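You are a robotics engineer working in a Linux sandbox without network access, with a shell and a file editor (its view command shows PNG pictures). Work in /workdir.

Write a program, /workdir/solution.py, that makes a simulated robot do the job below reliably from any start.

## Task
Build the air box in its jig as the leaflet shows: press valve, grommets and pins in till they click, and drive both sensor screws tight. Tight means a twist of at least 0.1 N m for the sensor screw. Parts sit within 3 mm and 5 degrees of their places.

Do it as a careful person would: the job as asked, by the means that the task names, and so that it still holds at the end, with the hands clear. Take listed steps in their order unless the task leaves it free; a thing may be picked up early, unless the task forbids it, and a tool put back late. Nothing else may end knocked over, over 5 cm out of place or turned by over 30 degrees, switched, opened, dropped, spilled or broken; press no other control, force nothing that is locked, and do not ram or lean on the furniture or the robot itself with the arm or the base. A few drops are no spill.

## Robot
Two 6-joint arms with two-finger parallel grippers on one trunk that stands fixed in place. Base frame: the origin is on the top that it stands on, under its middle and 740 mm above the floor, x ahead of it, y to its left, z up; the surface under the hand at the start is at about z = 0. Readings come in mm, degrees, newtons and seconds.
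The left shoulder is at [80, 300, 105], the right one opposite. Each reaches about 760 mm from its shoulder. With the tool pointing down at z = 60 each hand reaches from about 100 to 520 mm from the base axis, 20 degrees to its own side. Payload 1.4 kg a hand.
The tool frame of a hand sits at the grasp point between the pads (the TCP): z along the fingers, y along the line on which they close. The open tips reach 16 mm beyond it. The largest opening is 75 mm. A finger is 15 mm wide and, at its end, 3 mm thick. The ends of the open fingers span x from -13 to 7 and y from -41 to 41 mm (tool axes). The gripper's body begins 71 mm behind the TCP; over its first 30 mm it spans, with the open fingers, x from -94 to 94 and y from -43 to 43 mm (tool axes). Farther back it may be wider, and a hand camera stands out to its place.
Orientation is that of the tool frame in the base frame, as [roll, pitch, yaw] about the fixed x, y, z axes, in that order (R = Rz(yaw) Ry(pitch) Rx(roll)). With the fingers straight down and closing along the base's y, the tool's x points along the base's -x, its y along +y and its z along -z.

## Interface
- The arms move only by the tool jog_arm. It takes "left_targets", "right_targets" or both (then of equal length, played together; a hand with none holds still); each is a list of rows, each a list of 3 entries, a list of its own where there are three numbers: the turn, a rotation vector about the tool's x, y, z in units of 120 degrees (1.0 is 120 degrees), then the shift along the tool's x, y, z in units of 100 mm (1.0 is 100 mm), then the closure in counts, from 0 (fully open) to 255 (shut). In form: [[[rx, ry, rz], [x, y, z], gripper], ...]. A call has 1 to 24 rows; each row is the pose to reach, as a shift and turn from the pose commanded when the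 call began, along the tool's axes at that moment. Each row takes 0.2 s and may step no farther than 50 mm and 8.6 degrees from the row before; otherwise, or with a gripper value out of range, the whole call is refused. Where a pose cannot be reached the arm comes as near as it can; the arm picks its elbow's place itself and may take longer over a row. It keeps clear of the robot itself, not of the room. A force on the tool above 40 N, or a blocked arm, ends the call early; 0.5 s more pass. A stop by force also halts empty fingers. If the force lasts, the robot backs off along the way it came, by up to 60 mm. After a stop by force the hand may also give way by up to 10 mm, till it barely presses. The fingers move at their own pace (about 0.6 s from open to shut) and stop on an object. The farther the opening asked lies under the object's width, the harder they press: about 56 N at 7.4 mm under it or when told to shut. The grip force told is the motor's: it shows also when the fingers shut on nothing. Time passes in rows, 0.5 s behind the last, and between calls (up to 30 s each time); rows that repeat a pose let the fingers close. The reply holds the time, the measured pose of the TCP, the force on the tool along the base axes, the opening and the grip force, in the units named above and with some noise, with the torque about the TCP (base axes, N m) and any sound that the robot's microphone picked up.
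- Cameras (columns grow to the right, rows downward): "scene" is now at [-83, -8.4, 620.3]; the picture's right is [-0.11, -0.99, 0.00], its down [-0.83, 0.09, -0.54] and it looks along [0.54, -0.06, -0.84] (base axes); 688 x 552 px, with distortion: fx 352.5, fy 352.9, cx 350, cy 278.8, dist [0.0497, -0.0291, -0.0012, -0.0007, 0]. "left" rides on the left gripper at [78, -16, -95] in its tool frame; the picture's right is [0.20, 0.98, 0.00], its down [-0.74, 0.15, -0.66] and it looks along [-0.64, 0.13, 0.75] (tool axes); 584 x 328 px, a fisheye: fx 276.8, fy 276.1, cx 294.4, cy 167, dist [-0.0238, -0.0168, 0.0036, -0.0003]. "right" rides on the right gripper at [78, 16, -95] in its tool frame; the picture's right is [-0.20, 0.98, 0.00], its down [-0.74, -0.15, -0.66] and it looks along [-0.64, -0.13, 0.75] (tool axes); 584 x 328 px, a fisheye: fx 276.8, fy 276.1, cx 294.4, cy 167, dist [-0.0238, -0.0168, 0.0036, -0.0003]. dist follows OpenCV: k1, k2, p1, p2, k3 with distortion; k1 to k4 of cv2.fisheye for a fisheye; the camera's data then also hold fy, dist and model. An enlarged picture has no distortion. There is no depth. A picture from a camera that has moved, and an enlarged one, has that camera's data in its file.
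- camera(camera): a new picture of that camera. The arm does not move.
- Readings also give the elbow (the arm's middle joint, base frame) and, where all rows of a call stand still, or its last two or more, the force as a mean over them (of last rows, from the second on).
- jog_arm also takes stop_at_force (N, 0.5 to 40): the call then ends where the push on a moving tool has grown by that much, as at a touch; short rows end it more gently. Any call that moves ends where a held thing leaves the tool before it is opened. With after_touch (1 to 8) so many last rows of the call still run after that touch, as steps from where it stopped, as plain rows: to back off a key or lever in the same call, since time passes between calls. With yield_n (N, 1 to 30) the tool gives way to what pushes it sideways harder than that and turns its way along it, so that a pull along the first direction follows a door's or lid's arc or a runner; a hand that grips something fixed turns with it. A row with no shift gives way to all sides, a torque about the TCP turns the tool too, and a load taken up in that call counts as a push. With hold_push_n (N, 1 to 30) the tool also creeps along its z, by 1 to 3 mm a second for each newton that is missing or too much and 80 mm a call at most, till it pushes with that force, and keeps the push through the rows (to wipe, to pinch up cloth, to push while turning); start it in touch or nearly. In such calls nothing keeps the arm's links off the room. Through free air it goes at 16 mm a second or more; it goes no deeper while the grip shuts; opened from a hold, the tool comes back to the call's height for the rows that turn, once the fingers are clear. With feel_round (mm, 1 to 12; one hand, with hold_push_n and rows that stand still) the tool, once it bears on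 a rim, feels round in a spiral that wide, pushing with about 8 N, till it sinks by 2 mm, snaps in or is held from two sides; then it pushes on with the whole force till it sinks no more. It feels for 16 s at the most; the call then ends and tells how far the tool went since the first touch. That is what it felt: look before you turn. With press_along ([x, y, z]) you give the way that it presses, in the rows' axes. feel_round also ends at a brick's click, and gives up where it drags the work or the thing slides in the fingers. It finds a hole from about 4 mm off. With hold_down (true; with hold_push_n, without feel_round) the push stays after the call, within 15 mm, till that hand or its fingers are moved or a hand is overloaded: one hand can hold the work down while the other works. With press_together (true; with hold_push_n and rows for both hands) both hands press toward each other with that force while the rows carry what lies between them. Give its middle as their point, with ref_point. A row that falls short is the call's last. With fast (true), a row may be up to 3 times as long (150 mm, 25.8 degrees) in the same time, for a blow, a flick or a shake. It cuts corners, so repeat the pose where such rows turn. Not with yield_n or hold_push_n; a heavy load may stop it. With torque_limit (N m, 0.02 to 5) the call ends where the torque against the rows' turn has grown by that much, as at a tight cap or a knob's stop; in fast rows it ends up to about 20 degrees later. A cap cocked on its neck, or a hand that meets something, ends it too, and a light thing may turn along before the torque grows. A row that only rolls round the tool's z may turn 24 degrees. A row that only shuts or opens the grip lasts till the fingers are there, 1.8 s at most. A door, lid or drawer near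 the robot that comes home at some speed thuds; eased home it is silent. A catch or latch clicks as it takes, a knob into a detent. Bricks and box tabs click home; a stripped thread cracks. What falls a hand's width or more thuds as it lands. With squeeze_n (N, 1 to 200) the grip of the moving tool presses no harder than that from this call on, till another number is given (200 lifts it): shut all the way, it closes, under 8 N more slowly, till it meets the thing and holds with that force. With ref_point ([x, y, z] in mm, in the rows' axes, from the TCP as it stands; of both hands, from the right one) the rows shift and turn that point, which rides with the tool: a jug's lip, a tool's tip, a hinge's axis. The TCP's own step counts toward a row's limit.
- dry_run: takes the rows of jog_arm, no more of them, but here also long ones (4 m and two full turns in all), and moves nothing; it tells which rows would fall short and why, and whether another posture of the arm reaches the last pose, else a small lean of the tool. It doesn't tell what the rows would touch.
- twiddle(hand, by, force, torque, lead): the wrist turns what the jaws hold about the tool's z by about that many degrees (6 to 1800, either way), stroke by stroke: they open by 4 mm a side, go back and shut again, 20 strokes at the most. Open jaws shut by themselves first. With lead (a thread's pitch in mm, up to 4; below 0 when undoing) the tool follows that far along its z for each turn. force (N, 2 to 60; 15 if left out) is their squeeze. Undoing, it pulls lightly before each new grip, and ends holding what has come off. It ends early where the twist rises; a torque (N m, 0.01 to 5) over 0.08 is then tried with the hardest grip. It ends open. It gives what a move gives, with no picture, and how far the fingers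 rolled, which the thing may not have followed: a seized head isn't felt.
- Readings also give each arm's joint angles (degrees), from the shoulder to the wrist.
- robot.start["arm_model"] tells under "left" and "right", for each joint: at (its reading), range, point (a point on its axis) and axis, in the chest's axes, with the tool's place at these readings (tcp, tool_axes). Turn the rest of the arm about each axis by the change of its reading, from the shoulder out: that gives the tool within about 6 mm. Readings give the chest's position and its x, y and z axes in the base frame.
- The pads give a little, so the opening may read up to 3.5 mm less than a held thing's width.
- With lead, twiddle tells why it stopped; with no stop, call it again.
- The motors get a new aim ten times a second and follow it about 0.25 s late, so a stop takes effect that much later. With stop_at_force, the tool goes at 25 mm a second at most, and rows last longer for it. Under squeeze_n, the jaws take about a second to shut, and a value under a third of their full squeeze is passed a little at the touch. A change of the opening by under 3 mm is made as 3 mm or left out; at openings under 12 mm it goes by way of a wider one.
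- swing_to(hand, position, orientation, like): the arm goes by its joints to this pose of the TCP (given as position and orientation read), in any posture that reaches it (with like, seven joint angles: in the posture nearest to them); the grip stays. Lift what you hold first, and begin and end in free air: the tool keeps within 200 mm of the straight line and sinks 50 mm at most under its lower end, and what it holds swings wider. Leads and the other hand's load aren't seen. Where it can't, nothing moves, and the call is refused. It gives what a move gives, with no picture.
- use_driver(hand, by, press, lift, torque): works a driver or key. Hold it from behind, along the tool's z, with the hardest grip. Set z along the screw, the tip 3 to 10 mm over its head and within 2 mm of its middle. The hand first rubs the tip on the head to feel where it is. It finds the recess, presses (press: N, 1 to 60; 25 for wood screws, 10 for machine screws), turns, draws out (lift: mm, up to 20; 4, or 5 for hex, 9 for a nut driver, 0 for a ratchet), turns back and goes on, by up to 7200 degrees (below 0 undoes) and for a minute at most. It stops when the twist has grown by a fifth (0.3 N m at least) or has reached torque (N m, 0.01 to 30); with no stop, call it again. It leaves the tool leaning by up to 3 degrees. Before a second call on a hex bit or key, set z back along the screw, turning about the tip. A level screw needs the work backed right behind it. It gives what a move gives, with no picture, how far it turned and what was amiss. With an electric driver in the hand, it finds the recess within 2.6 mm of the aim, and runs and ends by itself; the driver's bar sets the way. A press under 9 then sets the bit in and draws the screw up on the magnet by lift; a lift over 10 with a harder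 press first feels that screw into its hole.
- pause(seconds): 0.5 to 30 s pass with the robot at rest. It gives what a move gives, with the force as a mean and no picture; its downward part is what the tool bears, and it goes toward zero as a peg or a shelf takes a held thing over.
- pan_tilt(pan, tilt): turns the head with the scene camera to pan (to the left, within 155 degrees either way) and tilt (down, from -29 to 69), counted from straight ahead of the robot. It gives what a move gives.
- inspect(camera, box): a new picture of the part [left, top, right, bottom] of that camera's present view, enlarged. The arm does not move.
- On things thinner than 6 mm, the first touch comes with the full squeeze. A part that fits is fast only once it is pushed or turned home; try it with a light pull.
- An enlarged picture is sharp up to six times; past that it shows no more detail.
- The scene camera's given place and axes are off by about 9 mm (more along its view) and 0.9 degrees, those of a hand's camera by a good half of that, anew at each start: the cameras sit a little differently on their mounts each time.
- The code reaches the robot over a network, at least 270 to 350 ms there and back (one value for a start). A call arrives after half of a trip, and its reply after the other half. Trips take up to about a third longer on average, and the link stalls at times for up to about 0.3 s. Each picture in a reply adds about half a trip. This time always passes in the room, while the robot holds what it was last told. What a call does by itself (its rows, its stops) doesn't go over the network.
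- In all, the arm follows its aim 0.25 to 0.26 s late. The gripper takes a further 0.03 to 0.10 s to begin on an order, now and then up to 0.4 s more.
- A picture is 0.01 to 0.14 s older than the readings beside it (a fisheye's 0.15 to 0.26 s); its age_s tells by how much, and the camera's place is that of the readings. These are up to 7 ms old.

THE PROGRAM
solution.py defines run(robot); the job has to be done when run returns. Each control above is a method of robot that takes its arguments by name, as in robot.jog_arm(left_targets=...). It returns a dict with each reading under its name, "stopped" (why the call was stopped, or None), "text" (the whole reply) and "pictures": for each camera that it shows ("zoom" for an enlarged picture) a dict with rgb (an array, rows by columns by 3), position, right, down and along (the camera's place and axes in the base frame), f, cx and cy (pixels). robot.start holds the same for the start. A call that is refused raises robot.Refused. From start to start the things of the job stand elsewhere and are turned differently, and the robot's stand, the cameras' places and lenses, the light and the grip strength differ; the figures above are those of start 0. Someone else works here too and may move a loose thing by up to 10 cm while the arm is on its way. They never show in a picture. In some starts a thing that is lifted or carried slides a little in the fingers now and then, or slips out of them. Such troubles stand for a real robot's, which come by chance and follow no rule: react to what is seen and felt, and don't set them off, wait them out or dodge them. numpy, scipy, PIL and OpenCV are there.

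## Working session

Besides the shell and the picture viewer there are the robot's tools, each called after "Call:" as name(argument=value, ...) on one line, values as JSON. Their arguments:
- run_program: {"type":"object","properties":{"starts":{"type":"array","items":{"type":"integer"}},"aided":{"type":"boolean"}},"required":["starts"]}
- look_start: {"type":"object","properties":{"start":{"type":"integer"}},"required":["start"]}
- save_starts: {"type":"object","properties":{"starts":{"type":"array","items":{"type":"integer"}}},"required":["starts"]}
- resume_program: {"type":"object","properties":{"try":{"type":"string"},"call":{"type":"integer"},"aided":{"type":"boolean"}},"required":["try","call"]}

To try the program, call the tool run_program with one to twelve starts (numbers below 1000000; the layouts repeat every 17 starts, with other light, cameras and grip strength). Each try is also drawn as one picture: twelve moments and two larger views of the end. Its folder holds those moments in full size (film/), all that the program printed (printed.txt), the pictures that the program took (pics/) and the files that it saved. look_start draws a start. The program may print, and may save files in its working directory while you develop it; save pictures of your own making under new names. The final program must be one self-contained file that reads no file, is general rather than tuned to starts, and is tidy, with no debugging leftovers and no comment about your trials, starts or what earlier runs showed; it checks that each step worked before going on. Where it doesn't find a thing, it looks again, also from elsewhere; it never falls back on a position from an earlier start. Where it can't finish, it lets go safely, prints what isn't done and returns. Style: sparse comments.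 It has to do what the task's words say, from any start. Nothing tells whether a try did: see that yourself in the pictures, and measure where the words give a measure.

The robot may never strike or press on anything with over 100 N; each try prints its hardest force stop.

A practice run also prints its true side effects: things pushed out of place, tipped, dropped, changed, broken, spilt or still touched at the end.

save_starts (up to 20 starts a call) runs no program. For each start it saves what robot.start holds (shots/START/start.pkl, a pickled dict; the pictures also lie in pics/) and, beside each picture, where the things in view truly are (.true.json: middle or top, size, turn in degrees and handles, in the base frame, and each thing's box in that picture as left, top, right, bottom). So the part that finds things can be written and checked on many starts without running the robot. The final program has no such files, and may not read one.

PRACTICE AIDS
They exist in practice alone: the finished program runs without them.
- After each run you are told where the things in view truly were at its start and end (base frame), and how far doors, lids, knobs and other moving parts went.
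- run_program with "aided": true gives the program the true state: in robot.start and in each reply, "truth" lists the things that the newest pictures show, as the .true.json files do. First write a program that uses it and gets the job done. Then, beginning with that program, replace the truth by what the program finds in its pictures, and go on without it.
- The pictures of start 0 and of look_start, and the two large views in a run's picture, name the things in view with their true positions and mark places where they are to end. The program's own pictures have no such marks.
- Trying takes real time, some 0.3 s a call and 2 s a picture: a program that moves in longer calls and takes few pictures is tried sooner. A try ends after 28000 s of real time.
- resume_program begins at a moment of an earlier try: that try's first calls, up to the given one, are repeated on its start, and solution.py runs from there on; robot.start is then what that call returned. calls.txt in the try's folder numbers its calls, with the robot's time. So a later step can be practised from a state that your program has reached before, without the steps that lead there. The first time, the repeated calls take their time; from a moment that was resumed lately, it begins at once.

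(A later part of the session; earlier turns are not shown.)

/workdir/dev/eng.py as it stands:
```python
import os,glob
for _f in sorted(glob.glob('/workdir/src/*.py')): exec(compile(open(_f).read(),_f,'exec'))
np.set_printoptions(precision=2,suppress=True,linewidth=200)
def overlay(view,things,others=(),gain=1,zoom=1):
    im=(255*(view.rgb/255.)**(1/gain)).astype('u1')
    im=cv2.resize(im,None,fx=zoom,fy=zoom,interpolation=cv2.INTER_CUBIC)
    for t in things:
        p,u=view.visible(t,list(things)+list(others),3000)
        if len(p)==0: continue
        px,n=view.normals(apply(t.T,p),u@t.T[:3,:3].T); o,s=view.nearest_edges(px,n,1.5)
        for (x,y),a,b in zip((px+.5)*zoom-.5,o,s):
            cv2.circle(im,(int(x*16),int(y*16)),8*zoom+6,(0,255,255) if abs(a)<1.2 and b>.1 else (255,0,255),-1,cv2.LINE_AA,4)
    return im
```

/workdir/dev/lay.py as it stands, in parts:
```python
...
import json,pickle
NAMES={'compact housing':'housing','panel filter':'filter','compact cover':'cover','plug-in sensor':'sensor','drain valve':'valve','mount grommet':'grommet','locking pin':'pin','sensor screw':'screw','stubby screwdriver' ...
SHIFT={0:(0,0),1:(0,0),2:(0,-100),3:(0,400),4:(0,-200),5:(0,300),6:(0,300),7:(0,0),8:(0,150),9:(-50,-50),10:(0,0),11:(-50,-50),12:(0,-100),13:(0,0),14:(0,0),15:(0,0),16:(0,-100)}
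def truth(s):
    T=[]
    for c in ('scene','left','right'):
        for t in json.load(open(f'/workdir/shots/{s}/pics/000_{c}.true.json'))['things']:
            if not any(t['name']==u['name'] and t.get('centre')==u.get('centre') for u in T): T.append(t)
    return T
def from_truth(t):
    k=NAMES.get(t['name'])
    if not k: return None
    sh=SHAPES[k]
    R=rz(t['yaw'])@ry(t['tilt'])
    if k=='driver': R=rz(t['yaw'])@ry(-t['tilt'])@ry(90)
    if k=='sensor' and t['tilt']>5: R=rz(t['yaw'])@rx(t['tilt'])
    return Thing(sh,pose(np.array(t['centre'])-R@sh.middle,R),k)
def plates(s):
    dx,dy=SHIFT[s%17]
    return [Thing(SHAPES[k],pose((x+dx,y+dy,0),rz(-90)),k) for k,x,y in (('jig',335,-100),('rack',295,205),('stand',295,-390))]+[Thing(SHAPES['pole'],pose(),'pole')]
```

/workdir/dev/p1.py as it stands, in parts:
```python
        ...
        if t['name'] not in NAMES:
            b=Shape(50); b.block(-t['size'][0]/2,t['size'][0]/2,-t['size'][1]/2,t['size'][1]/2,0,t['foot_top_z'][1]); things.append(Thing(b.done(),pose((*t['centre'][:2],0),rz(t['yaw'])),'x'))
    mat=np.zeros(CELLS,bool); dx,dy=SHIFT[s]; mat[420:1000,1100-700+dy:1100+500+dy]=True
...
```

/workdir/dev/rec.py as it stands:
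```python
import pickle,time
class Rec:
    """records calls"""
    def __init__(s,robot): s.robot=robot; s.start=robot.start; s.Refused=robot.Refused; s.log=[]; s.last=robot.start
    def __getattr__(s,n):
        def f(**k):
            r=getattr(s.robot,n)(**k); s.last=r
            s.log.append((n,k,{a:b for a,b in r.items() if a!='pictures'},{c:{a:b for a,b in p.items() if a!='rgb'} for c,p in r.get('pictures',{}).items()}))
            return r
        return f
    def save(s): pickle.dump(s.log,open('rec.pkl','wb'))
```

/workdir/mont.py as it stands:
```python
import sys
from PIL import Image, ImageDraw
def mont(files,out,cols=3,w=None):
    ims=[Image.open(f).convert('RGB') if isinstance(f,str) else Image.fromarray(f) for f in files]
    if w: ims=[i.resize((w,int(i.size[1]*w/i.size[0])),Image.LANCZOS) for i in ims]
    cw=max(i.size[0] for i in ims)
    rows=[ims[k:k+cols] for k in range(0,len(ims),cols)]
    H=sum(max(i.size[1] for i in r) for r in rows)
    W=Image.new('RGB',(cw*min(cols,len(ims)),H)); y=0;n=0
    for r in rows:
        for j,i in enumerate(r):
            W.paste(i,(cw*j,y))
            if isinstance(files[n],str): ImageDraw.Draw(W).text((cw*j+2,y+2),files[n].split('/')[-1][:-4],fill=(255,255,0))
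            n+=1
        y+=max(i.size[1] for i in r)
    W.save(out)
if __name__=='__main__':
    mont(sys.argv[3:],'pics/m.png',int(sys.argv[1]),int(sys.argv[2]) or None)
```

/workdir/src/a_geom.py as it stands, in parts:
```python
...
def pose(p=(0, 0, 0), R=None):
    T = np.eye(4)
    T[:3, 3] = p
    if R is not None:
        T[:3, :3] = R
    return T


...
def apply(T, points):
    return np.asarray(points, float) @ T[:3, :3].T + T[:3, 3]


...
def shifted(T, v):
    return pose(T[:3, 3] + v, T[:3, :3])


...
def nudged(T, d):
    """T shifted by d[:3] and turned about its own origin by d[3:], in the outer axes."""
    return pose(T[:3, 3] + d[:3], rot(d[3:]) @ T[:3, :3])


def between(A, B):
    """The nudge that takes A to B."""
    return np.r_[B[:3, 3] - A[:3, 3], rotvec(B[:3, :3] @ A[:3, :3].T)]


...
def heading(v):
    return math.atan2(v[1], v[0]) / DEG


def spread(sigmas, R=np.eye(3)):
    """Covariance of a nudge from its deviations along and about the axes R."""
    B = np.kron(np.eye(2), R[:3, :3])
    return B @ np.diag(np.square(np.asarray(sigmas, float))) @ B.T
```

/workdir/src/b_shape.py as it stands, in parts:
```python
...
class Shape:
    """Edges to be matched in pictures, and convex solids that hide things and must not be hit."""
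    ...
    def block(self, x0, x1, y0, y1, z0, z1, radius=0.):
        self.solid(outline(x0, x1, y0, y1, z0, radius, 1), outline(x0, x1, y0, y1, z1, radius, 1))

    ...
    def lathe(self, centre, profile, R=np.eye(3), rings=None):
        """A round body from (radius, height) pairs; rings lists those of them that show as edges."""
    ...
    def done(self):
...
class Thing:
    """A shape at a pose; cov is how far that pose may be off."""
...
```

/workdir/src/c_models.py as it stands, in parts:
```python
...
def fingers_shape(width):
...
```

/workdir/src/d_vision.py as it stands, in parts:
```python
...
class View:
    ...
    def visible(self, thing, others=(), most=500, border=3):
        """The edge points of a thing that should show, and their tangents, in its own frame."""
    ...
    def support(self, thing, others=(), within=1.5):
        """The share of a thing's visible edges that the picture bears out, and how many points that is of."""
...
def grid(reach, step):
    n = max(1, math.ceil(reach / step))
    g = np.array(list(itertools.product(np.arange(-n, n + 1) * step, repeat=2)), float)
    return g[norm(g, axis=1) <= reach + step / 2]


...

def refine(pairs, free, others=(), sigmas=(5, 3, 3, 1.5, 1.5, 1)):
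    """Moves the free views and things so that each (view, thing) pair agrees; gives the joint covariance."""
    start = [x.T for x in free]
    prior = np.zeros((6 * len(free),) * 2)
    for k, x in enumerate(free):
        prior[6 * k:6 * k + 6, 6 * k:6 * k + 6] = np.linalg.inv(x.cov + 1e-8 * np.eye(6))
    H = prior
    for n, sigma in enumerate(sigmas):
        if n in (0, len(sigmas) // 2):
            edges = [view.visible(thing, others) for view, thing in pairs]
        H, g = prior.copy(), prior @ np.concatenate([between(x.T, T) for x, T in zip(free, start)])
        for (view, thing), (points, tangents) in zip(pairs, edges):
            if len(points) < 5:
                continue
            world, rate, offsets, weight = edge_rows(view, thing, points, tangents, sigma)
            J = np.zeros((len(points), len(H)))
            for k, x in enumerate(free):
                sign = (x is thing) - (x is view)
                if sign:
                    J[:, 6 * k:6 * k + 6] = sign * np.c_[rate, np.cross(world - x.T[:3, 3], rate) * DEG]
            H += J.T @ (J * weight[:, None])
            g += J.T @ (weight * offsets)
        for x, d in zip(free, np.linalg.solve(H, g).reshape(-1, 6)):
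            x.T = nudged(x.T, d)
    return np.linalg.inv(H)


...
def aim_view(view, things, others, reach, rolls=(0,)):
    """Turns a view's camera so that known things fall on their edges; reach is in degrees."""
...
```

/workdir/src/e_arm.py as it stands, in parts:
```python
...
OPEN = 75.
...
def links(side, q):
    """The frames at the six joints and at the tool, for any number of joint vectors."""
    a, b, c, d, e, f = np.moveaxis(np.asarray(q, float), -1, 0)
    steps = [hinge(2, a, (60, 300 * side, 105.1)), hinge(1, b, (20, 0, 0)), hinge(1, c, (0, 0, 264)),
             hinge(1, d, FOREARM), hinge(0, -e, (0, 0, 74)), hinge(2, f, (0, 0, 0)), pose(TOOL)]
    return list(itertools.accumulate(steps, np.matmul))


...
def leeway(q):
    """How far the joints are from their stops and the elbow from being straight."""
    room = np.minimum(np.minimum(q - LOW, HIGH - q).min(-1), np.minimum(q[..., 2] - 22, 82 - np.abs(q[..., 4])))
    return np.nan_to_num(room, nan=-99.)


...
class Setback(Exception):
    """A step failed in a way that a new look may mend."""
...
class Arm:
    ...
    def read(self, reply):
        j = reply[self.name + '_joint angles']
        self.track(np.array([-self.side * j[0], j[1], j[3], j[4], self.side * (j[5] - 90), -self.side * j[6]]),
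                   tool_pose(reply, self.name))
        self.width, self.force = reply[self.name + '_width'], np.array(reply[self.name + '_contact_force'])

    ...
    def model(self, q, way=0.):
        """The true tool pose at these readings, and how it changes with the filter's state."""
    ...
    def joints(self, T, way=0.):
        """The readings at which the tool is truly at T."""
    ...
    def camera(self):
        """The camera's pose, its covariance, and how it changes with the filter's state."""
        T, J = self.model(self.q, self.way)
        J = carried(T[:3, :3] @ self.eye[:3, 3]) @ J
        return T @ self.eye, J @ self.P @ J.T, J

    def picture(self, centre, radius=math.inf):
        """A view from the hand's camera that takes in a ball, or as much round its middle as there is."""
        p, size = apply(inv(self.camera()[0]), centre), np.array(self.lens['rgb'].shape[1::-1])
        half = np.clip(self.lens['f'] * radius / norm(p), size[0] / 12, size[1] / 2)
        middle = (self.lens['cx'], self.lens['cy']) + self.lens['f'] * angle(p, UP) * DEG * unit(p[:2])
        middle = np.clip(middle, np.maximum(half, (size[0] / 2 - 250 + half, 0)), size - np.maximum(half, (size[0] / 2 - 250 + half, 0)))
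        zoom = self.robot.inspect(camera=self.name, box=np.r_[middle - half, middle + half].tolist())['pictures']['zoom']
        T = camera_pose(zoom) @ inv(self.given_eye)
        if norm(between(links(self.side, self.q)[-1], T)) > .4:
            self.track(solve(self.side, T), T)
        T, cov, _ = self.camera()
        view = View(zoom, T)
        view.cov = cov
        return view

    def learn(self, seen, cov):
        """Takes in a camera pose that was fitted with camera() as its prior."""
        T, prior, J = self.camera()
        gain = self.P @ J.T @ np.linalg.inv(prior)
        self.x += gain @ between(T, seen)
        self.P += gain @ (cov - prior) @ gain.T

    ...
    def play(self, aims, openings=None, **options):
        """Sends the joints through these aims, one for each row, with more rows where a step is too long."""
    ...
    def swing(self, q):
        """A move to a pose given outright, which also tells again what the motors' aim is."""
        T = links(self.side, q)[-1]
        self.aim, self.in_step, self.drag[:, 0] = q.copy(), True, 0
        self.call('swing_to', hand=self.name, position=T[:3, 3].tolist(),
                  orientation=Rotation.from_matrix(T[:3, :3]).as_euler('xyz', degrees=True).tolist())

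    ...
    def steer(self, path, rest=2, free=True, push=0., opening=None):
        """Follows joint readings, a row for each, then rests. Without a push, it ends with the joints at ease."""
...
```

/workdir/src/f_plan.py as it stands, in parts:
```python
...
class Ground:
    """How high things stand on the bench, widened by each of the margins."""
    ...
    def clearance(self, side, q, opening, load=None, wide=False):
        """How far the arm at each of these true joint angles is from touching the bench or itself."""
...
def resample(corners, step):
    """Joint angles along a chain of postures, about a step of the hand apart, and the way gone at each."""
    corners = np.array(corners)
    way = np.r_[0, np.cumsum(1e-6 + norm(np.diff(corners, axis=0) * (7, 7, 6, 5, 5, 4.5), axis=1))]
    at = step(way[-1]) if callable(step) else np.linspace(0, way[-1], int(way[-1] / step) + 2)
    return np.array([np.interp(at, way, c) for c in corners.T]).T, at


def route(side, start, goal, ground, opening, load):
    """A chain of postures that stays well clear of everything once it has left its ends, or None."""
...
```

```bash
cd /workdir; python - <<'E'
p='/workdir/src/e_arm.py'; s=open(p).read()
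old=s[s.index("        middle = np.clip(middle, np.maximum"):s.index("        zoom = self.robot.inspect")]
s=s.replace(old,"        middle = np.clip(middle, half + (50, 0), size - half - (50, 0))\n")
open(p,'w').write(s)
E
cat > src/g_find.py <<'E'


# ---------------------------------------------------------------- what is on the bench

PLATES, LARGE = ('jig', 'rack', 'stand'), ('housing', 'filter', 'cover')


def arm_base(side):
    s = Shape(20)
    s.lathe((60, 300 * side, 0), [(52, 0), (52, 140)])
    return Thing(s.done(), pose(), 'base')


class Bench:
    def __init__(self, robot):
        self.robot = robot
        self.things = [Thing(SHAPES['pole'], pose(), 'pole'), arm_base(1), arm_base(-1)]
        self.unknown, self.mat = np.zeros(CELLS, np.float32), np.zeros(CELLS, bool)

    def all(self, *kinds):
        return [t for t in self.things if t.kind in kinds]

    def one(self, kind):
        return self.all(kind)[0]

    def ground(self, *without):
        return Ground([t for t in self.things if t not in without], self.unknown)
E
cat > src/h_hands.py <<'E'


# ---------------------------------------------------------------- seeing and moving with a hand

READY = np.array([0, 5, 90, 55, 0, 0.])
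SURE = spread((.3, .3, .2, .1, .1, .1))


def parked(side):
    return np.array([125 * side, 20, 85, 70, 0, 0.])


def fit_best(view, thing, others, starts):
    """Refines a thing from each of these poses and keeps the one that the picture bears out best."""
    results = []
    for thing.T in starts:
        refine([(view, thing)], [thing], others)
        results.append((view.support(thing, others)[0], thing.T))
    support, thing.T = max(results, key=lambda r: r[0])
    return support


def scattered(T, cov, count):
    rng = np.random.default_rng(0)
    return [T] + [nudged(T, d) for d in rng.multivariate_normal(np.zeros(6), cov, count)]


class Hand(Arm):
    """An arm that knows the bench."""

    def __init__(self, robot, name, bench):
        super().__init__(robot, name)
        self.bench, self.grip, self.is_parked, self.handicap = bench, None, False, 0.

    def around(self):
        """All that may hide something from the camera."""
        if self.held:
            self.held.T = self.T @ self.grip
        return self.bench.things + [Thing(fingers_shape(self.width), self.T)]

    def load(self):
        if self.held:
            shape = self.held.shape
            return apply(self.grip, shape.points[::1 + len(shape.points) // 150])

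    def travel(self, goal, opening=None, *without):
        """Goes to these readings along a way that is clear."""
        if np.isnan(goal).any():
            raise Setback('out of reach')
        widest = max(self.width, opening or 0)
        chain = route(self.side, self.q + self.offsets, goal + self.offsets, self.bench.ground(self.held, *without),
                      widest, self.load())
        if chain is None:
            raise Setback('no clear way')
        pace = 26 if self.held and self.held.kind in LARGE else 42

        def eased(length):
            t = np.linspace(0, 1, math.ceil(length / pace + 2.5) + 1)[1:]
            ramp = min(.5, 2.5 / len(t))
            return length * np.interp(t, *zip(*[(u, np.clip(u, 0, ramp) ** 2 / (2 * ramp) + np.clip(u - ramp, 0, None)
                                                 - np.clip(u - 1 + ramp, 0, None) ** 2 / (2 * ramp))
                                                for u in np.linspace(0, 1, 50)])) / (1 - ramp)

        path = resample(chain, eased)[0] - self.offsets
        if not self.in_step:
            self.swing(self.q)
        self.steer(path, rest=3, opening=opening)
        self.is_parked = False

    def park(self):
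        if not self.is_parked:
            self.travel(np.r_[self.q[0], READY[1:]])
            self.play([parked(self.side)])
            self.is_parked = True

    def find_eye(self, views):
        """Where the camera sits on the hand, from how the open fingers show in it."""
        fingers = Thing(fingers_shape(self.width), inv(self.eye))
        fingers.cov = spread((8, 8, 12, .7, .7, .7))
        for view in views:
            view.T = pose()
        if len(views) == 1:
            starts = []
            for depth in range(-20, 21, 4):
                fingers.T = shifted(inv(self.given_eye), inv(self.given_eye)[:3, 3] * depth / 125)
                points, tangents = views[0].visible(fingers, (), 200)
                shifts = np.c_[grid(16, 1.), np.zeros(len(grid(16, 1.)))]
                scores = views[0].scores(apply(fingers.T, points), tangents @ fingers.T[:3, :3].T, shifts, 3)
                starts.append((scores.max(), shifted(fingers.T, shifts[scores.argmax()])))
            fit_best(views[0], fingers, (), [T for _, T in sorted(starts, key=lambda s: -s[0])[:4]])
        fingers.T = pose(fingers.T[:3, 3], inv(self.given_eye)[:3, :3])
        refine([(view, fingers) for view in views], [fingers], (), (3, 2, 1.5, 1, 1))
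        self.eye = inv(fingers.T)
        return views[-1].support(fingers)[0]

    def landmarks(self, view, others):
        return [t for t in self.bench.all(*PLATES, *LARGE)
                if t is not self.held and len(view.visible(t, others)[0]) > 30]

    def lock_on(self, view, others):
        """Finds the camera's pose where it is known only roughly."""
        results = []
        doubt = math.sqrt(np.linalg.eigvalsh(view.cov[3:, 3:]).max())
        start = view.T
        for view.T in scattered(start, .6 * view.cov, 8):
            marks = self.landmarks(view, others)
            if marks:
                aim_view(view, marks, others, 2.5 * doubt + 2, np.arange(-2, 2.1, 1) * min(doubt, 2.5))
                refine([(view, t) for t in marks], [view], others, (8, 5, 5, 3, 3, 1.5))
                scores = np.array([view.support(t, others, 2.5) for t in marks])
                results.append((np.average(scores[:, 0], weights=scores[:, 1] + 1), view.T))
                if results[-1][0] > .65:
                    break
        view.T = max(results, key=lambda r: r[0])[1] if results else start

    def locate(self, view, others):
        """Fits the camera and the large things in view to one another; gives those that were seen."""
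        prior = view.T
        if np.trace(view.cov[:3, :3]) > 3 ** 2 or np.trace(view.cov[3:, 3:]) > .7 ** 2:
            self.lock_on(view, others)
        marks = self.landmarks(view, others)
        while marks:
            free = [view] + marks
            before = [x.T for x in free]
            cov = refine([(view, t) for t in marks], free, others, means=[prior] + before[1:])
            seen = [t for t in marks if view.support(t, others)[0] > .45]
            if len(seen) == len(marks):
                self.learn(view.T, cov[:6, :6])
                for k, t in enumerate(marks, 1):
                    t.cov = cov[6 * k:6 * k + 6, 6 * k:6 * k + 6] * .9 + .1 * t.cov + .3 * SURE
                break
            for x, T in zip(free, before):
                x.T = T
            marks = seen
        view.T = self.camera()[0]
        return marks

    def calibrate(self):
        """Looks at the large things from several postures, until the hand's true place is known."""
        rng, views, good = np.random.default_rng(1), [], 0
        q = rng.uniform((-75, -10, 60, 35, -40, -70), (75, 50, 130, 82, 40, 70), (1500, 6))
        q = q[self.bench.ground().clearance(self.side, q, OPEN, wide=True) > 45]
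        cameras = links(self.side, q)[-1] @ self.eye
        points = np.vstack([apply(t.T, t.shape.points[::len(t.shape.points) // 40]) for t in self.bench.all(*PLATES, *LARGE)])
        p = (points - cameras[:, None, :3, 3]) @ cameras[:, :3, :3]
        shown = np.sum((norm(p[..., :2], axis=2) < .5 * p[..., 2]) & (p[..., 2] < 400), 1)
        q = q[np.argsort(-shown)[:120]]
        for _ in range(9):
            gains = [np.linalg.slogdet(J @ self.P @ J.T + SURE)[1] for J in (self.model(x)[1] for x in q)]
            k = np.argmax(gains - norm(q - self.q, axis=1) / 80)
            self.travel(q[k], OPEN)
            q = np.delete(q, k, 0)
            view = self.picture(self.T[:3, 3])
            if self.find_eye(views + [view]) > .5:
                views.append(view)
                view.T, view.cov, _ = self.camera()
                good += bool(self.locate(view, self.around()))
            if good >= 4:
                self.calibrated = True
                return
        raise Setback(f'the {self.name} hand does not find itself in its pictures')
E
python - <<'E'
p='/workdir/src/d_vision.py'; s=open(p).read()
s=s.replace("def refine(pairs, free, others=(), sigmas=(5, 3, 3, 1.5, 1.5, 1)):","def refine(pairs, free, others=(), sigmas=(5, 3, 3, 1.5, 1.5, 1), means=None):")
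s=s.replace("    start = [x.T for x in free]\n","    start = means or [x.T for x in free]\n")
open(p,'w').write(s)
E
cat > dev/aid.py <<'E'
"""dev helpers: truth-seeded bench, logging"""
from lay import *
import lay,os,time
from rec import Rec
T0=time.time()
def log(*a):
    with open('log.txt','a') as f: print(f'[{time.time()-T0:4.0f}]',*a,file=f)
def things_of(r):
    t=r.get('truth',[]); return t.get('things',[]) if isinstance(t,dict) else t
def startno(): return int(os.getcwd().split('start')[-1].split('_')[0])
def truth_survey(bench,robot):
    s=startno()
    tr=things_of(robot.inspect(camera='scene',box=[0,0,688,552]))
    if not bench.all('jig'):
        for t in plates(s)[:3]: t.cov=spread((1.5,1.5,.3,.1,.1,.4)); bench.things.append(t)
        dx,dy=SHIFT[s%17]; bench.mat[420:1000,1100-700+dy:1100+500+dy]=True
    for t in truth(s%17):
        if not any(t['name']==u['name'] and (t['name'] not in ('mount grommet','locking pin','sensor screw') or norm(np.subtract(t['centre'],u['centre']))<15) for u in tr): tr.append(t)
    for t in tr:
        x=from_truth(t)
        if x is None:
            b=Shape(50); b.block(-t['size'][0]/2,t['size'][0]/2,-t['size'][1]/2,t['size'][1]/2,0,t['foot_top_z'][1]); x=Thing(b.done(),pose((*t['centre'][:2],0),rz(t['yaw'])),'x')
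        x.cov=spread((1.5,1.5,.4,.2,.2,.7)) if x.kind in LARGE else spread((2,2,.5,2,2,5))
        bench.things.append(x)
NPIC=[0]
def snap(view,things,others,tag):
    NPIC[0]+=1; os.makedirs('ov',exist_ok=True)
    cv2.imwrite(f'ov/{NPIC[0]:03d}_{tag}.jpg',overlay(view,things,others,1.4)[...,::-1],[1,88])
E
cat > solution.py <<'E'
import sys; sys.path.insert(0,'/workdir/dev')
from aid import *
import eng
def run(robot):
    robot=Rec(robot)
    bench=Bench(robot); hands=[Hand(robot,n,bench) for n in ('left','right')]
    for a in hands: a.play([READY,parked(a.side)]); a.is_parked=True
    truth_survey(bench,robot)
    loc=Hand.locate
    def locate(self,view,others):
        T=view.T; t=time.time(); m=loc(self,view,others)
        log(self.name,'q',self.q.round(0),'d',between(T,view.T),[(x.kind,round(view.support(x,others)[0],2)) for x in m],'eye',between(self.given_eye,self.eye),f'{time.time()-t:.1f}s')
        snap(view,self.landmarks(view,others)+others[-1:],others,self.name); return m
    Hand.locate=locate
    for a in hands:
        try:
            a.calibrate()
            for t in bench.all('jig','housing','cover','filter'):
                T=pose(t.middle*(1,1,0)+(0,0,150),rz(heading(t.middle-(60,300*a.side,0)))@ry(150))
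                q=a.joints(T)
                if leeway(q)>3:
                    a.travel(q); a.locate(a.picture(t.middle),a.around())
            log('x',a.x)
            a.park()
        except Setback as e: log('setback',e)
    robot.save()
E
```

```text
(no output)
```

Call:
run_program(starts=[17,20,24], aided=true)

```text
start 17: the program ran to its end; ended at 123 s after 42 calls; force stops 0; side effects: none; picture: runs/013_start17/film.png
truly, at the start (base frame, mm): compact housing middle [482.0, 195.0, 35.0], turned -90.0 degrees; panel filter middle [528.0, -109.0, 29.0], turned -89.0 degrees; compact cover middle [487.0, -422.0, 39.0], turned -98.0 degrees; plug-in sensor middle [190.0, -193.0, 24.0], turned -86.0 degrees; drain valve middle [319.0, -26.0, 21.0], turned -154.0 degrees; mount grommet middle [475.0, -13.0, 11.0], turned 75.0 degrees; mount grommet middle [89.0, 7.0, 11.0], turned -38.0 degrees; mount grommet middle [109.0, 159.0, 11.0], turned 82.0 degrees; locking pin middle [279.0, 29.0, 20.0], turned 41.0 degrees; locking pin middle [230.0, 165.0, 8.0], turned 93.0 degrees; locking pin middle [329.0, 382.0, 8.0], turned 110.0 degrees; locking pin middle [370.0, 110.0, 8.0], turned 27.0 degrees; sensor screw middle [460.0, -265.0, 4.0], turned 12.0 degrees; stubby screwdriver middle [296.0, -455.0, 66.0], turned -87.0 degrees; notebook middle [700.0, 400.0, 7.0], turned -81.0 degrees; leaflet middle [742.0, -65.0, 133.0], turned -93.0 degrees
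truly, at the end (base frame, mm): compact housing middle [482.0, 195.0, 35.0], turned -90.0 degrees; panel filter middle [528.0, -109.0, 29.0], turned -89.0 degrees; compact cover middle [487.0, -422.0, 39.0], turned -98.0 degrees; plug-in sensor middle [190.0, -193.0, 24.0], turned -86.0 degrees; drain valve middle [319.0, -26.0, 21.0], turned -154.0 degrees; mount grommet middle [475.0, -13.0, 11.0], turned 75.0 degrees; mount grommet middle [89.0, 7.0, 11.0], turned -38.0 degrees; mount grommet middle [109.0, 159.0, 11.0], turned 82.0 degrees; locking pin middle [279.0, 29.0, 20.0], turned 41.0 degrees; locking pin middle [230.0, 165.0, 8.0], turned 93.0 degrees; locking pin middle [329.0, 382.0, 8.0], turned 110.0 degrees; locking pin middle [370.0, 110.0, 8.0], turned 27.0 degrees; sensor screw middle [173.0, -413.0, 4.0], turned -73.0 degrees

start 20: the program ran to its end; ended at 120 s after 40 calls; force stops 0; side effects: none; picture: runs/013_start20/film.png
truly, at the start (base frame, mm): compact housing middle [458.0, 609.0, 35.0], turned 89.0 degrees; panel filter middle [517.0, 338.0, 29.0], turned -2.0 degrees; compact cover middle [454.0, -1.0, 39.0], turned -94.0 degrees; plug-in sensor middle [179.0, 213.0, 24.0], turned 157.0 degrees; drain valve middle [381.0, 277.0, 21.0], turned -65.0 degrees; mount grommet middle [252.0, 752.0, 11.0], turned 124.0 degrees; mount grommet middle [189.0, 635.0, 11.0], turned 139.0 degrees; mount grommet middle [120.0, 442.0, 11.0], turned 22.0 degrees; locking pin middle [183.0, 724.0, 8.0], turned -14.0 degrees; locking pin middle [193.0, 687.0, 8.0], turned 35.0 degrees; locking pin middle [213.0, 334.0, 8.0], turned -169.0 degrees; locking pin middle [295.0, 321.0, 20.0], turned -145.0 degrees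; sensor screw middle [168.0, 50.0, 4.0], turned -116.0 degrees; sensor screw middle [204.0, 162.0, 4.0], turned 132.0 degrees; stubby screwdriver middle [296.0, -55.0, 66.0], turned -87.0 degrees; leaflet middle [737.0, 324.0, 133.0], turned -93.0 degrees
truly, at the end (base frame, mm): compact housing middle [458.0, 609.0, 35.0], turned 89.0 degrees; panel filter middle [517.0, 338.0, 29.0], turned -2.0 degrees; compact cover middle [454.0, -1.0, 39.0], turned -94.0 degrees; plug-in sensor middle [179.0, 213.0, 24.0], turned 157.0 degrees; drain valve middle [381.0, 277.0, 21.0], turned -65.0 degrees; mount grommet middle [252.0, 752.0, 11.0], turned 124.0 degrees; mount grommet middle [189.0, 635.0, 11.0], turned 139.0 degrees; mount grommet middle [120.0, 442.0, 11.0], turned 22.0 degrees; locking pin middle [193.0, 687.0, 8.0], turned 35.0 degrees; locking pin middle [213.0, 334.0, 8.0], turned -169.0 degrees; locking pin middle [295.0, 321.0, 20.0], turned -145.0 degrees; sensor screw middle [168.0, 50.0, 4.0], turned -116.0 degrees; sensor screw middle [204.0, 162.0, 4.0], turned 132.0 degrees

start 24: the program ran to its end; ended at 121 s after 43 calls; force stops 0; side effects: none; picture: runs/013_start24/film.png
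truly, at the start (base frame, mm): compact housing middle [452.0, 248.0, 35.0], turned 94.0 degrees; panel filter middle [518.0, -160.0, 29.0], turned -89.0 degrees; compact cover middle [505.0, -455.0, 39.0], turned -91.0 degrees; plug-in sensor middle [133.0, -25.0, 11.0], turned 81.0 degrees; drain valve middle [577.0, 119.0, 9.0], turned -88.0 degrees; mount grommet middle [150.0, 75.0, 11.0], turned 132.0 degrees; mount grommet middle [156.0, 219.0, 11.0], turned 159.0 degrees; mount grommet middle [185.0, -10.0, 11.0], turned -174.0 degrees; locking pin middle [298.0, -42.0, 20.0], turned -52.0 degrees; locking pin middle [225.0, 132.0, 8.0], turned -90.0 degrees; locking pin middle [319.0, -114.0, 20.0], turned 167.0 degrees; locking pin middle [517.0, 19.0, 8.0], turned 87.0 degrees; sensor screw middle [304.0, -151.0, 16.0], turned -30.0 degrees; sensor screw middle [174.0, -195.0, 4.0], turned -154.0 degrees; stubby screwdriver middle [296.0, -455.0, 66.0], turned -87.0 degrees; notebook middle [700.0, 400.0, 7.0], turned -81.0 degrees
truly, at the end (base frame, mm): compact housing middle [475.0, 313.0, 35.0], turned 94.0 degrees; panel filter middle [518.0, -160.0, 29.0], turned -89.0 degrees; compact cover middle [505.0, -455.0, 39.0], turned -91.0 degrees; plug-in sensor middle [133.0, -25.0, 11.0], turned 81.0 degrees; drain valve middle [577.0, 119.0, 9.0], turned -88.0 degrees; mount grommet middle [150.0, 75.0, 11.0], turned 132.0 degrees; mount grommet middle [156.0, 219.0, 11.0], turned 159.0 degrees; mount grommet middle [185.0, -10.0, 11.0], turned -174.0 degrees; locking pin middle [298.0, -42.0, 20.0], turned -52.0 degrees; locking pin middle [225.0, 132.0, 8.0], turned -90.0 degrees; locking pin middle [319.0, -114.0, 20.0], turned 167.0 degrees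; locking pin middle [517.0, 19.0, 8.0], turned 87.0 degrees; sensor screw middle [304.0, -151.0, 16.0], turned -30.0 degrees; sensor screw middle [174.0, -195.0, 4.0], turned -154.0 degrees
```

```bash
cd /workdir; cat runs/013_start{17,20,24}/log.txt | cut -c1-260; python mont.py 4 400 runs/013_start17/ov/00[1-8]*
```

```text
[  16] left q [ -5.  25.  72.  63. -33. -15.] d [-0.44 -5.5   7.21 -0.2   0.25  2.68] [('housing', 0.76), ('filter', 0.85)] eye [ 1.08 -0.74  1.69  0.02  0.08  0.1 ] 0.2s
[  23] left q [-64.  33.  68.  49. -18.  61.] d [-10.28  -2.22  -1.93   0.46  -1.12   0.55] [('jig', 0.91), ('stand', 0.89), ('cover', 0.77)] eye [ 0.94 -0.37  1.31  0.2   0.26  0.13] 0.3s
[  31] left q [-48.  -3. 118.  80.  19. -60.] d [-0.33  0.16 -1.89 -0.14 -0.63 -0.  ] [('rack', 0.93), ('housing', 0.77)] eye [ 0.76 -0.26  1.12  0.23  0.39  0.16] 0.3s
[  37] left q [28. 16. 95. 81. -7. 69.] d [-0.12  0.85 -0.03 -0.13 -0.01 -0.04] [('rack', 0.86), ('housing', 0.64)] eye [ 0.62 -0.1   0.95  0.26  0.49  0.23] 0.3s
[  42] left q [-54.  32.  59.  60.  -2.   5.] d [-0.31 -0.55 -0.18 -0.11 -0.24  0.09] [('jig', 0.9), ('stand', 0.93), ('filter', 0.88), ('cover', 0.62)] eye [ 0.62 -0.1   0.95  0.26  0.49  0.23] 0.1s
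[  46] left q [-14.  20.  78.  54.  -1.   4.] d [0.06 0.25 0.19 0.09 0.   0.11] [('housing', 0.77), ('filter', 0.89)] eye [ 0.62 -0.1   0.95  0.26  0.49  0.23] 0.1s
[  46] x [-0.33  0.29 -0.04 -1.82  1.41 -4.04  0.08  0.03  0.21  0.27 -6.39  2.89 -0.17 -0.07 -1.24 -0.33 -0.49 -0.14  0.28  0.12  0.35 -0.09  0.07  0.19  0.14  0.02 -0.05  0.08]
[  58] right q [  7.  38.  64.  80.   7. -49.] d [ 0.53  3.84  4.69 -1.   -2.45  2.59] [('jig', 0.65), ('filter', 0.86), ('cover', 0.88)] eye [ 0.33 -5.74 -3.04 -0.15  0.12  0.06] 0.4s
[  63] right q [71. 41. 61. 57.  8. 54.] d [-0.3   1.34 -5.26 -0.39 -0.9  -0.15] [('jig', 0.73), ('rack', 0.97)] eye [ 0.22 -5.87 -3.11 -0.22  0.19  0.05] 0.3s
[  69] right q [-23.  -6. 105.  53.   5.  57.] d [ 0.82 -4.19 -0.3   0.17 -0.07 -0.06] [('stand', 0.95), ('cover', 0.77)] eye [ 0.19 -5.81 -3.14 -0.19  0.23  0.06] 0.2s
[  76] right q [ 71.   2. 105.  75. -34.  10.] d [ 0.93 -1.11 -1.65  0.05 -0.   -0.3 ] [('jig', 0.91), ('rack', 0.91), ('housing', 0.83), ('filter', 0.84), ('cover', 0.64)] eye [ 0.07 -5.94 -3.22 -0.24  0.29  0.03] 0.2s
[  80] right q [ 34.  -2. 103.  51.   2.   1.] d [ 0.43 -0.97  0.01 -0.04 -0.2  -0.01] [('jig', 0.92), ('rack', 0.97), ('housing', 0.81), ('filter', 0.89)] eye [ 0.07 -5.94 -3.22 -0.24  0.29  0.03] 0.1s
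[  84] right q [21. 38. 49. 63.  2.  2.] d [ 1.45 -0.74 -1.09 -0.01  0.06 -0.14] [('filter', 0.68)] eye [ 0.07 -5.94 -3.22 -0.24  0.29  0.03] 0.0s
[  88] right q [-17.  22.  75.  55.   1.   2.] d [-1.17 -0.69  0.28  0.03  0.03 -0.13] [('cover', 0.73)] eye [ 0.07 -5.94 -3.22 -0.24  0.29  0.03] 0.0s
[  88] x [ 0.24 -0.12  0.22 -1.46 -1.41 -1.78  0.06  0.04  0.15  0.35 -5.42  2.13  0.56  0.   -0.83  0.27 -1.07  0.14  1.02  0.17 -0.19 -0.16 -0.22 -0.79 -0.09  0.02  0.02 -0.15]
[  13] left q [ 59.  23.  81.  63. -22.  -9.] d [ 6.68 -0.6   2.5  -2.16  0.15  1.97] [('rack', 0.97), ('housing', 0.81)] eye [ 0.89 -0.06 -4.08 -0.11  0.03  0.01] 0.2s
[  20] left q [-52.  -9. 101.  61.  19.  50.] d [-2.31 -1.29  2.92  0.89 -1.79  0.32] [('jig', 0.94), ('stand', 0.94), ('cover', 0.73)] eye [ 0.16  0.66 -4.65  0.37  0.22 -0.21] 0.3s
[  25] left q [-52.  21.  70.  69. -18. -51.] d [ 0.51  0.11 -0.07  0.4  -0.48  0.28] [('jig', 0.5), ('stand', 0.91), ('cover', 0.79)] eye [ 0.02  0.78 -4.83  0.42  0.3  -0.19] 0.2s
[  31] left q [ 55.   5.  86.  57. -36. -67.] d [ 0.13  0.3  -0.42  0.21  0.21  0.22] [('jig', 0.98), ('rack', 0.97), ('housing', 0.82), ('filter', 0.57)] eye [-0.07  0.75 -4.92  0.42  0.36 -0.2 ] 0.1s
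[  36] left q [ -0. -18. 116.  51.  -1.   2.] d [ 0.3  -0.23 -1.03  0.28 -0.12 -0.04] [('jig', 0.87), ('rack', 0.91), ('housing', 0.84), ('filter', 0.9), ('cover', 0.59)] eye [-0.07  0.75 -4.92  0.42  0.36 -0.2 ] 0.1s
[  40] left q [38. 35. 54. 59. -0.  3.] d [-0.14  0.24  1.3   0.16 -0.02  0.07] [('rack', 0.94), ('housing', 0.81)] eye [-0.07  0.75 -4.92  0.42  0.36 -0.2 ] 0.1s
[  44] left q [ 5. 23. 74. 53. -1.  2.] d [-0.21 -1.38  0.09 -0.15 -0.03 -0.08] [('housing', 0.71), ('filter', 0.88)] eye [-0.07  0.75 -4.92  0.42  0.36 -0.2 ] 0.1s
[  48] left q [-37.  33.  57.  58.  -1.   2.] d [-1.19 -0.58  0.03 -0.04  0.06 -0.04] [('cover', 0.77)] eye [-0.07  0.75 -4.92  0.42  0.36 -0.2 ] 0.0s
[  48] x [-0.16  0.46  0.25  0.77  0.87 -2.47  0.06  0.04  0.15  0.26  3.37  1.16 -0.37 -0.1  -1.17 -0.18 -1.61 -0.21  0.7  -0.06 -0.18  0.05 -0.61 -0.65  0.06 -0.06  0.06 -0.04]
[  61] right q [  7.  38.  65.  80.   7. -49.] d [ 3.48  0.11  4.87 -0.18  0.33  1.42] [('jig', 0.62), ('stand', 0.73), ('housing', 0.69), ('filter', 0.65), ('cover', 0.67)] eye [ 5.22  5.14 -4.36 -0.31  0.12  0.06] 0.2s
[  66] right q [57. -2. 94. 48. 32. 55.] d [ 2.07  3.22 -6.4  -1.43 -0.77 -0.68] [('jig', 0.89), ('rack', 0.95), ('stand', 0.93), ('housing', 0.58), ('filter', 0.89), ('cover', 0.54)] eye [ 5.22  4.98 -4.47 -0.37  0.15  0.02] 0.5s
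[  73] right q [ 73.  39.  61.  65. -38. -59.] d [-1.74 -1.43 -2.35 -0.15 -0.4  -0.4 ] [('jig', 0.7), ('stand', 0.95), ('filter', 0.88), ('cover', 0.74)] eye [ 5.1   4.88 -4.61 -0.41  0.21  0.01] 0.5s
[  80] right q [-10.   7.  84.  81.  36. -58.] d [-0.36  0.33 -0.5   0.08  0.14 -0.06] [('jig', 0.76), ('rack', 0.88), ('stand', 0.97), ('housing', 0.8), ('filter', 0.72), ('cover', 0.8)] eye [ 5.04  4.82 -4.64 -0.41  0.26 -0.02] 0.2s
[  84] right q [37. 32. 60. 57.  1.  1.] d [ 0.24  0.5   0.4   0.06 -0.12 -0.04] [('jig', 0.68), ('filter', 0.9), ('cover', 0.8)] eye [ 5.04  4.82 -4.64 -0.41  0.26 -0.02] 0.1s
[  84] x [-0.05  0.17  0.46  1.36 -0.32 -1.01  0.05  0.06  0.17  0.34  7.49  2.65 -1.4  -0.05 -1.1  -0.06 -1.04  0.59  0.34  0.08 -0.41 -0.36  0.13  0.26  0.22  0.02 -0.03 -0.05]
[  15] left q [  2.  23.  70.  76.  -5. -14.] d [ 1.85 -4.56  3.49 -0.08 -0.4   3.54] [('housing', 0.78)] eye [-16.22   1.42   8.91   0.24   0.08  -0.24] 0.1s
[  22] left q [-64.  33.  68.  49. -17.  61.] d [-5.53  0.18 -1.07  0.67 -0.13 -0.34] [('jig', 0.88), ('stand', 0.87), ('cover', 0.77)] eye [-15.97   1.34   9.06   0.27   0.05  -0.3 ] 0.3s
[  29] left q [-48.  -3. 118.  80.  18. -60.] d [ 0.37  0.24 -0.3  -0.12 -0.48 -0.04] [('rack', 0.97), ('housing', 0.8)] eye [-16.1    1.42   9.04   0.3    0.17  -0.28] 0.3s
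[  35] left q [ 36.  26.  64.  81. -37. -50.] d [-0.57 -0.3   0.78  0.01  0.07  0.07] [('rack', 0.68), ('housing', 0.86)] eye [-16.21   1.44   8.97   0.32   0.24  -0.28] 0.2s
[  40] left q [-55.  31.  61.  57.  -1.   3.] d [ 0.26  0.52 -0.3  -0.09 -0.2  -0.01] [('jig', 0.89), ('stand', 0.95), ('filter', 0.82), ('cover', 0.67)] eye [-16.21   1.44   8.97   0.32   0.24  -0.28] 0.1s
[  44] left q [ 2. 14. 85. 51. -0.  3.] d [ 0.6   0.33  0.57 -0.04 -0.01  0.02] [('housing', 0.76)] eye [-16.21   1.44   8.97   0.32   0.24  -0.28] 0.1s
[  44] x [-0.19 -0.11 -0.15 -0.    0.86 -3.53  0.08  0.02  0.25  0.32 -1.06  2.17 -0.24 -0.   -0.61 -0.2  -0.41  0.02  0.24  0.23 -0.03 -0.16  0.18  0.17  0.28 -0.05 -0.02  0.02]
[  55] right q [-22.  30.  65.  74.   4.  -8.] d [-2.16  2.42  1.7  -0.82 -1.4  -0.51] [('cover', 0.73)] eye [-3.48  1.18 -1.99  0.35  0.04 -0.32] 0.1s
[  61] right q [ 74.  38.  63.  63. -38. -59.] d [-1.67 -0.04  0.91 -0.15 -0.39  0.08] [('jig', 0.92), ('rack', 0.95), ('housing', 0.86)] eye [-3.56  1.25 -2.07  0.41  0.06 -0.35] 0.3s
[  70] right q [-12.   3.  82.  62.   7.  70.] d [-0.17 -0.62 -1.34 -0.25  0.18 -0.59] [('stand', 0.73), ('filter', 0.97), ('cover', 0.78)] eye [-3.65  1.2  -2.19  0.42  0.14 -0.39] 0.2s
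[  74] right q [62. 12. 99. 42. 31. 69.] d [-0.54  0.09 -0.36 -0.13  0.07 -0.01] [('rack', 0.82)] eye [-3.71  1.15 -2.27  0.42  0.19 -0.43] 0.1s
[  78] right q [ 35.  -2. 104.  50.   1.  -1.] d [ 0.69 -0.42 -0.22  0.01 -0.07 -0.14] [('jig', 0.92), ('rack', 0.98), ('housing', 0.81), ('filter', 0.92)] eye [-3.71  1.15 -2.27  0.42  0.19 -0.43] 0.1s
[  82] right q [16. 30. 63. 58.  1. -1.] d [ 0.73  0.43 -0.15 -0.01  0.1  -0.09] [('filter', 0.83)] eye [-3.71  1.15 -2.27  0.42  0.19 -0.43] 0.0s
[  85] right q [-19.  29.  65.  57.   0.  -1.] d [-0.7  -1.29  0.68  0.03 -0.11 -0.08] [('cover', 0.77)] eye [-3.71  1.15 -2.27  0.42  0.19 -0.43] 0.0s
[  85] x [ 0.08  0.05 -0.05 -0.57 -0.81  0.57  0.05  0.03  0.21  0.3  -3.58  1.42  0.19  0.05 -0.52  0.1  -0.82 -0.46  0.5   0.05 -0.48  0.26  0.03 -0.59  0.27  0.02 -0.02 -0.11]
```

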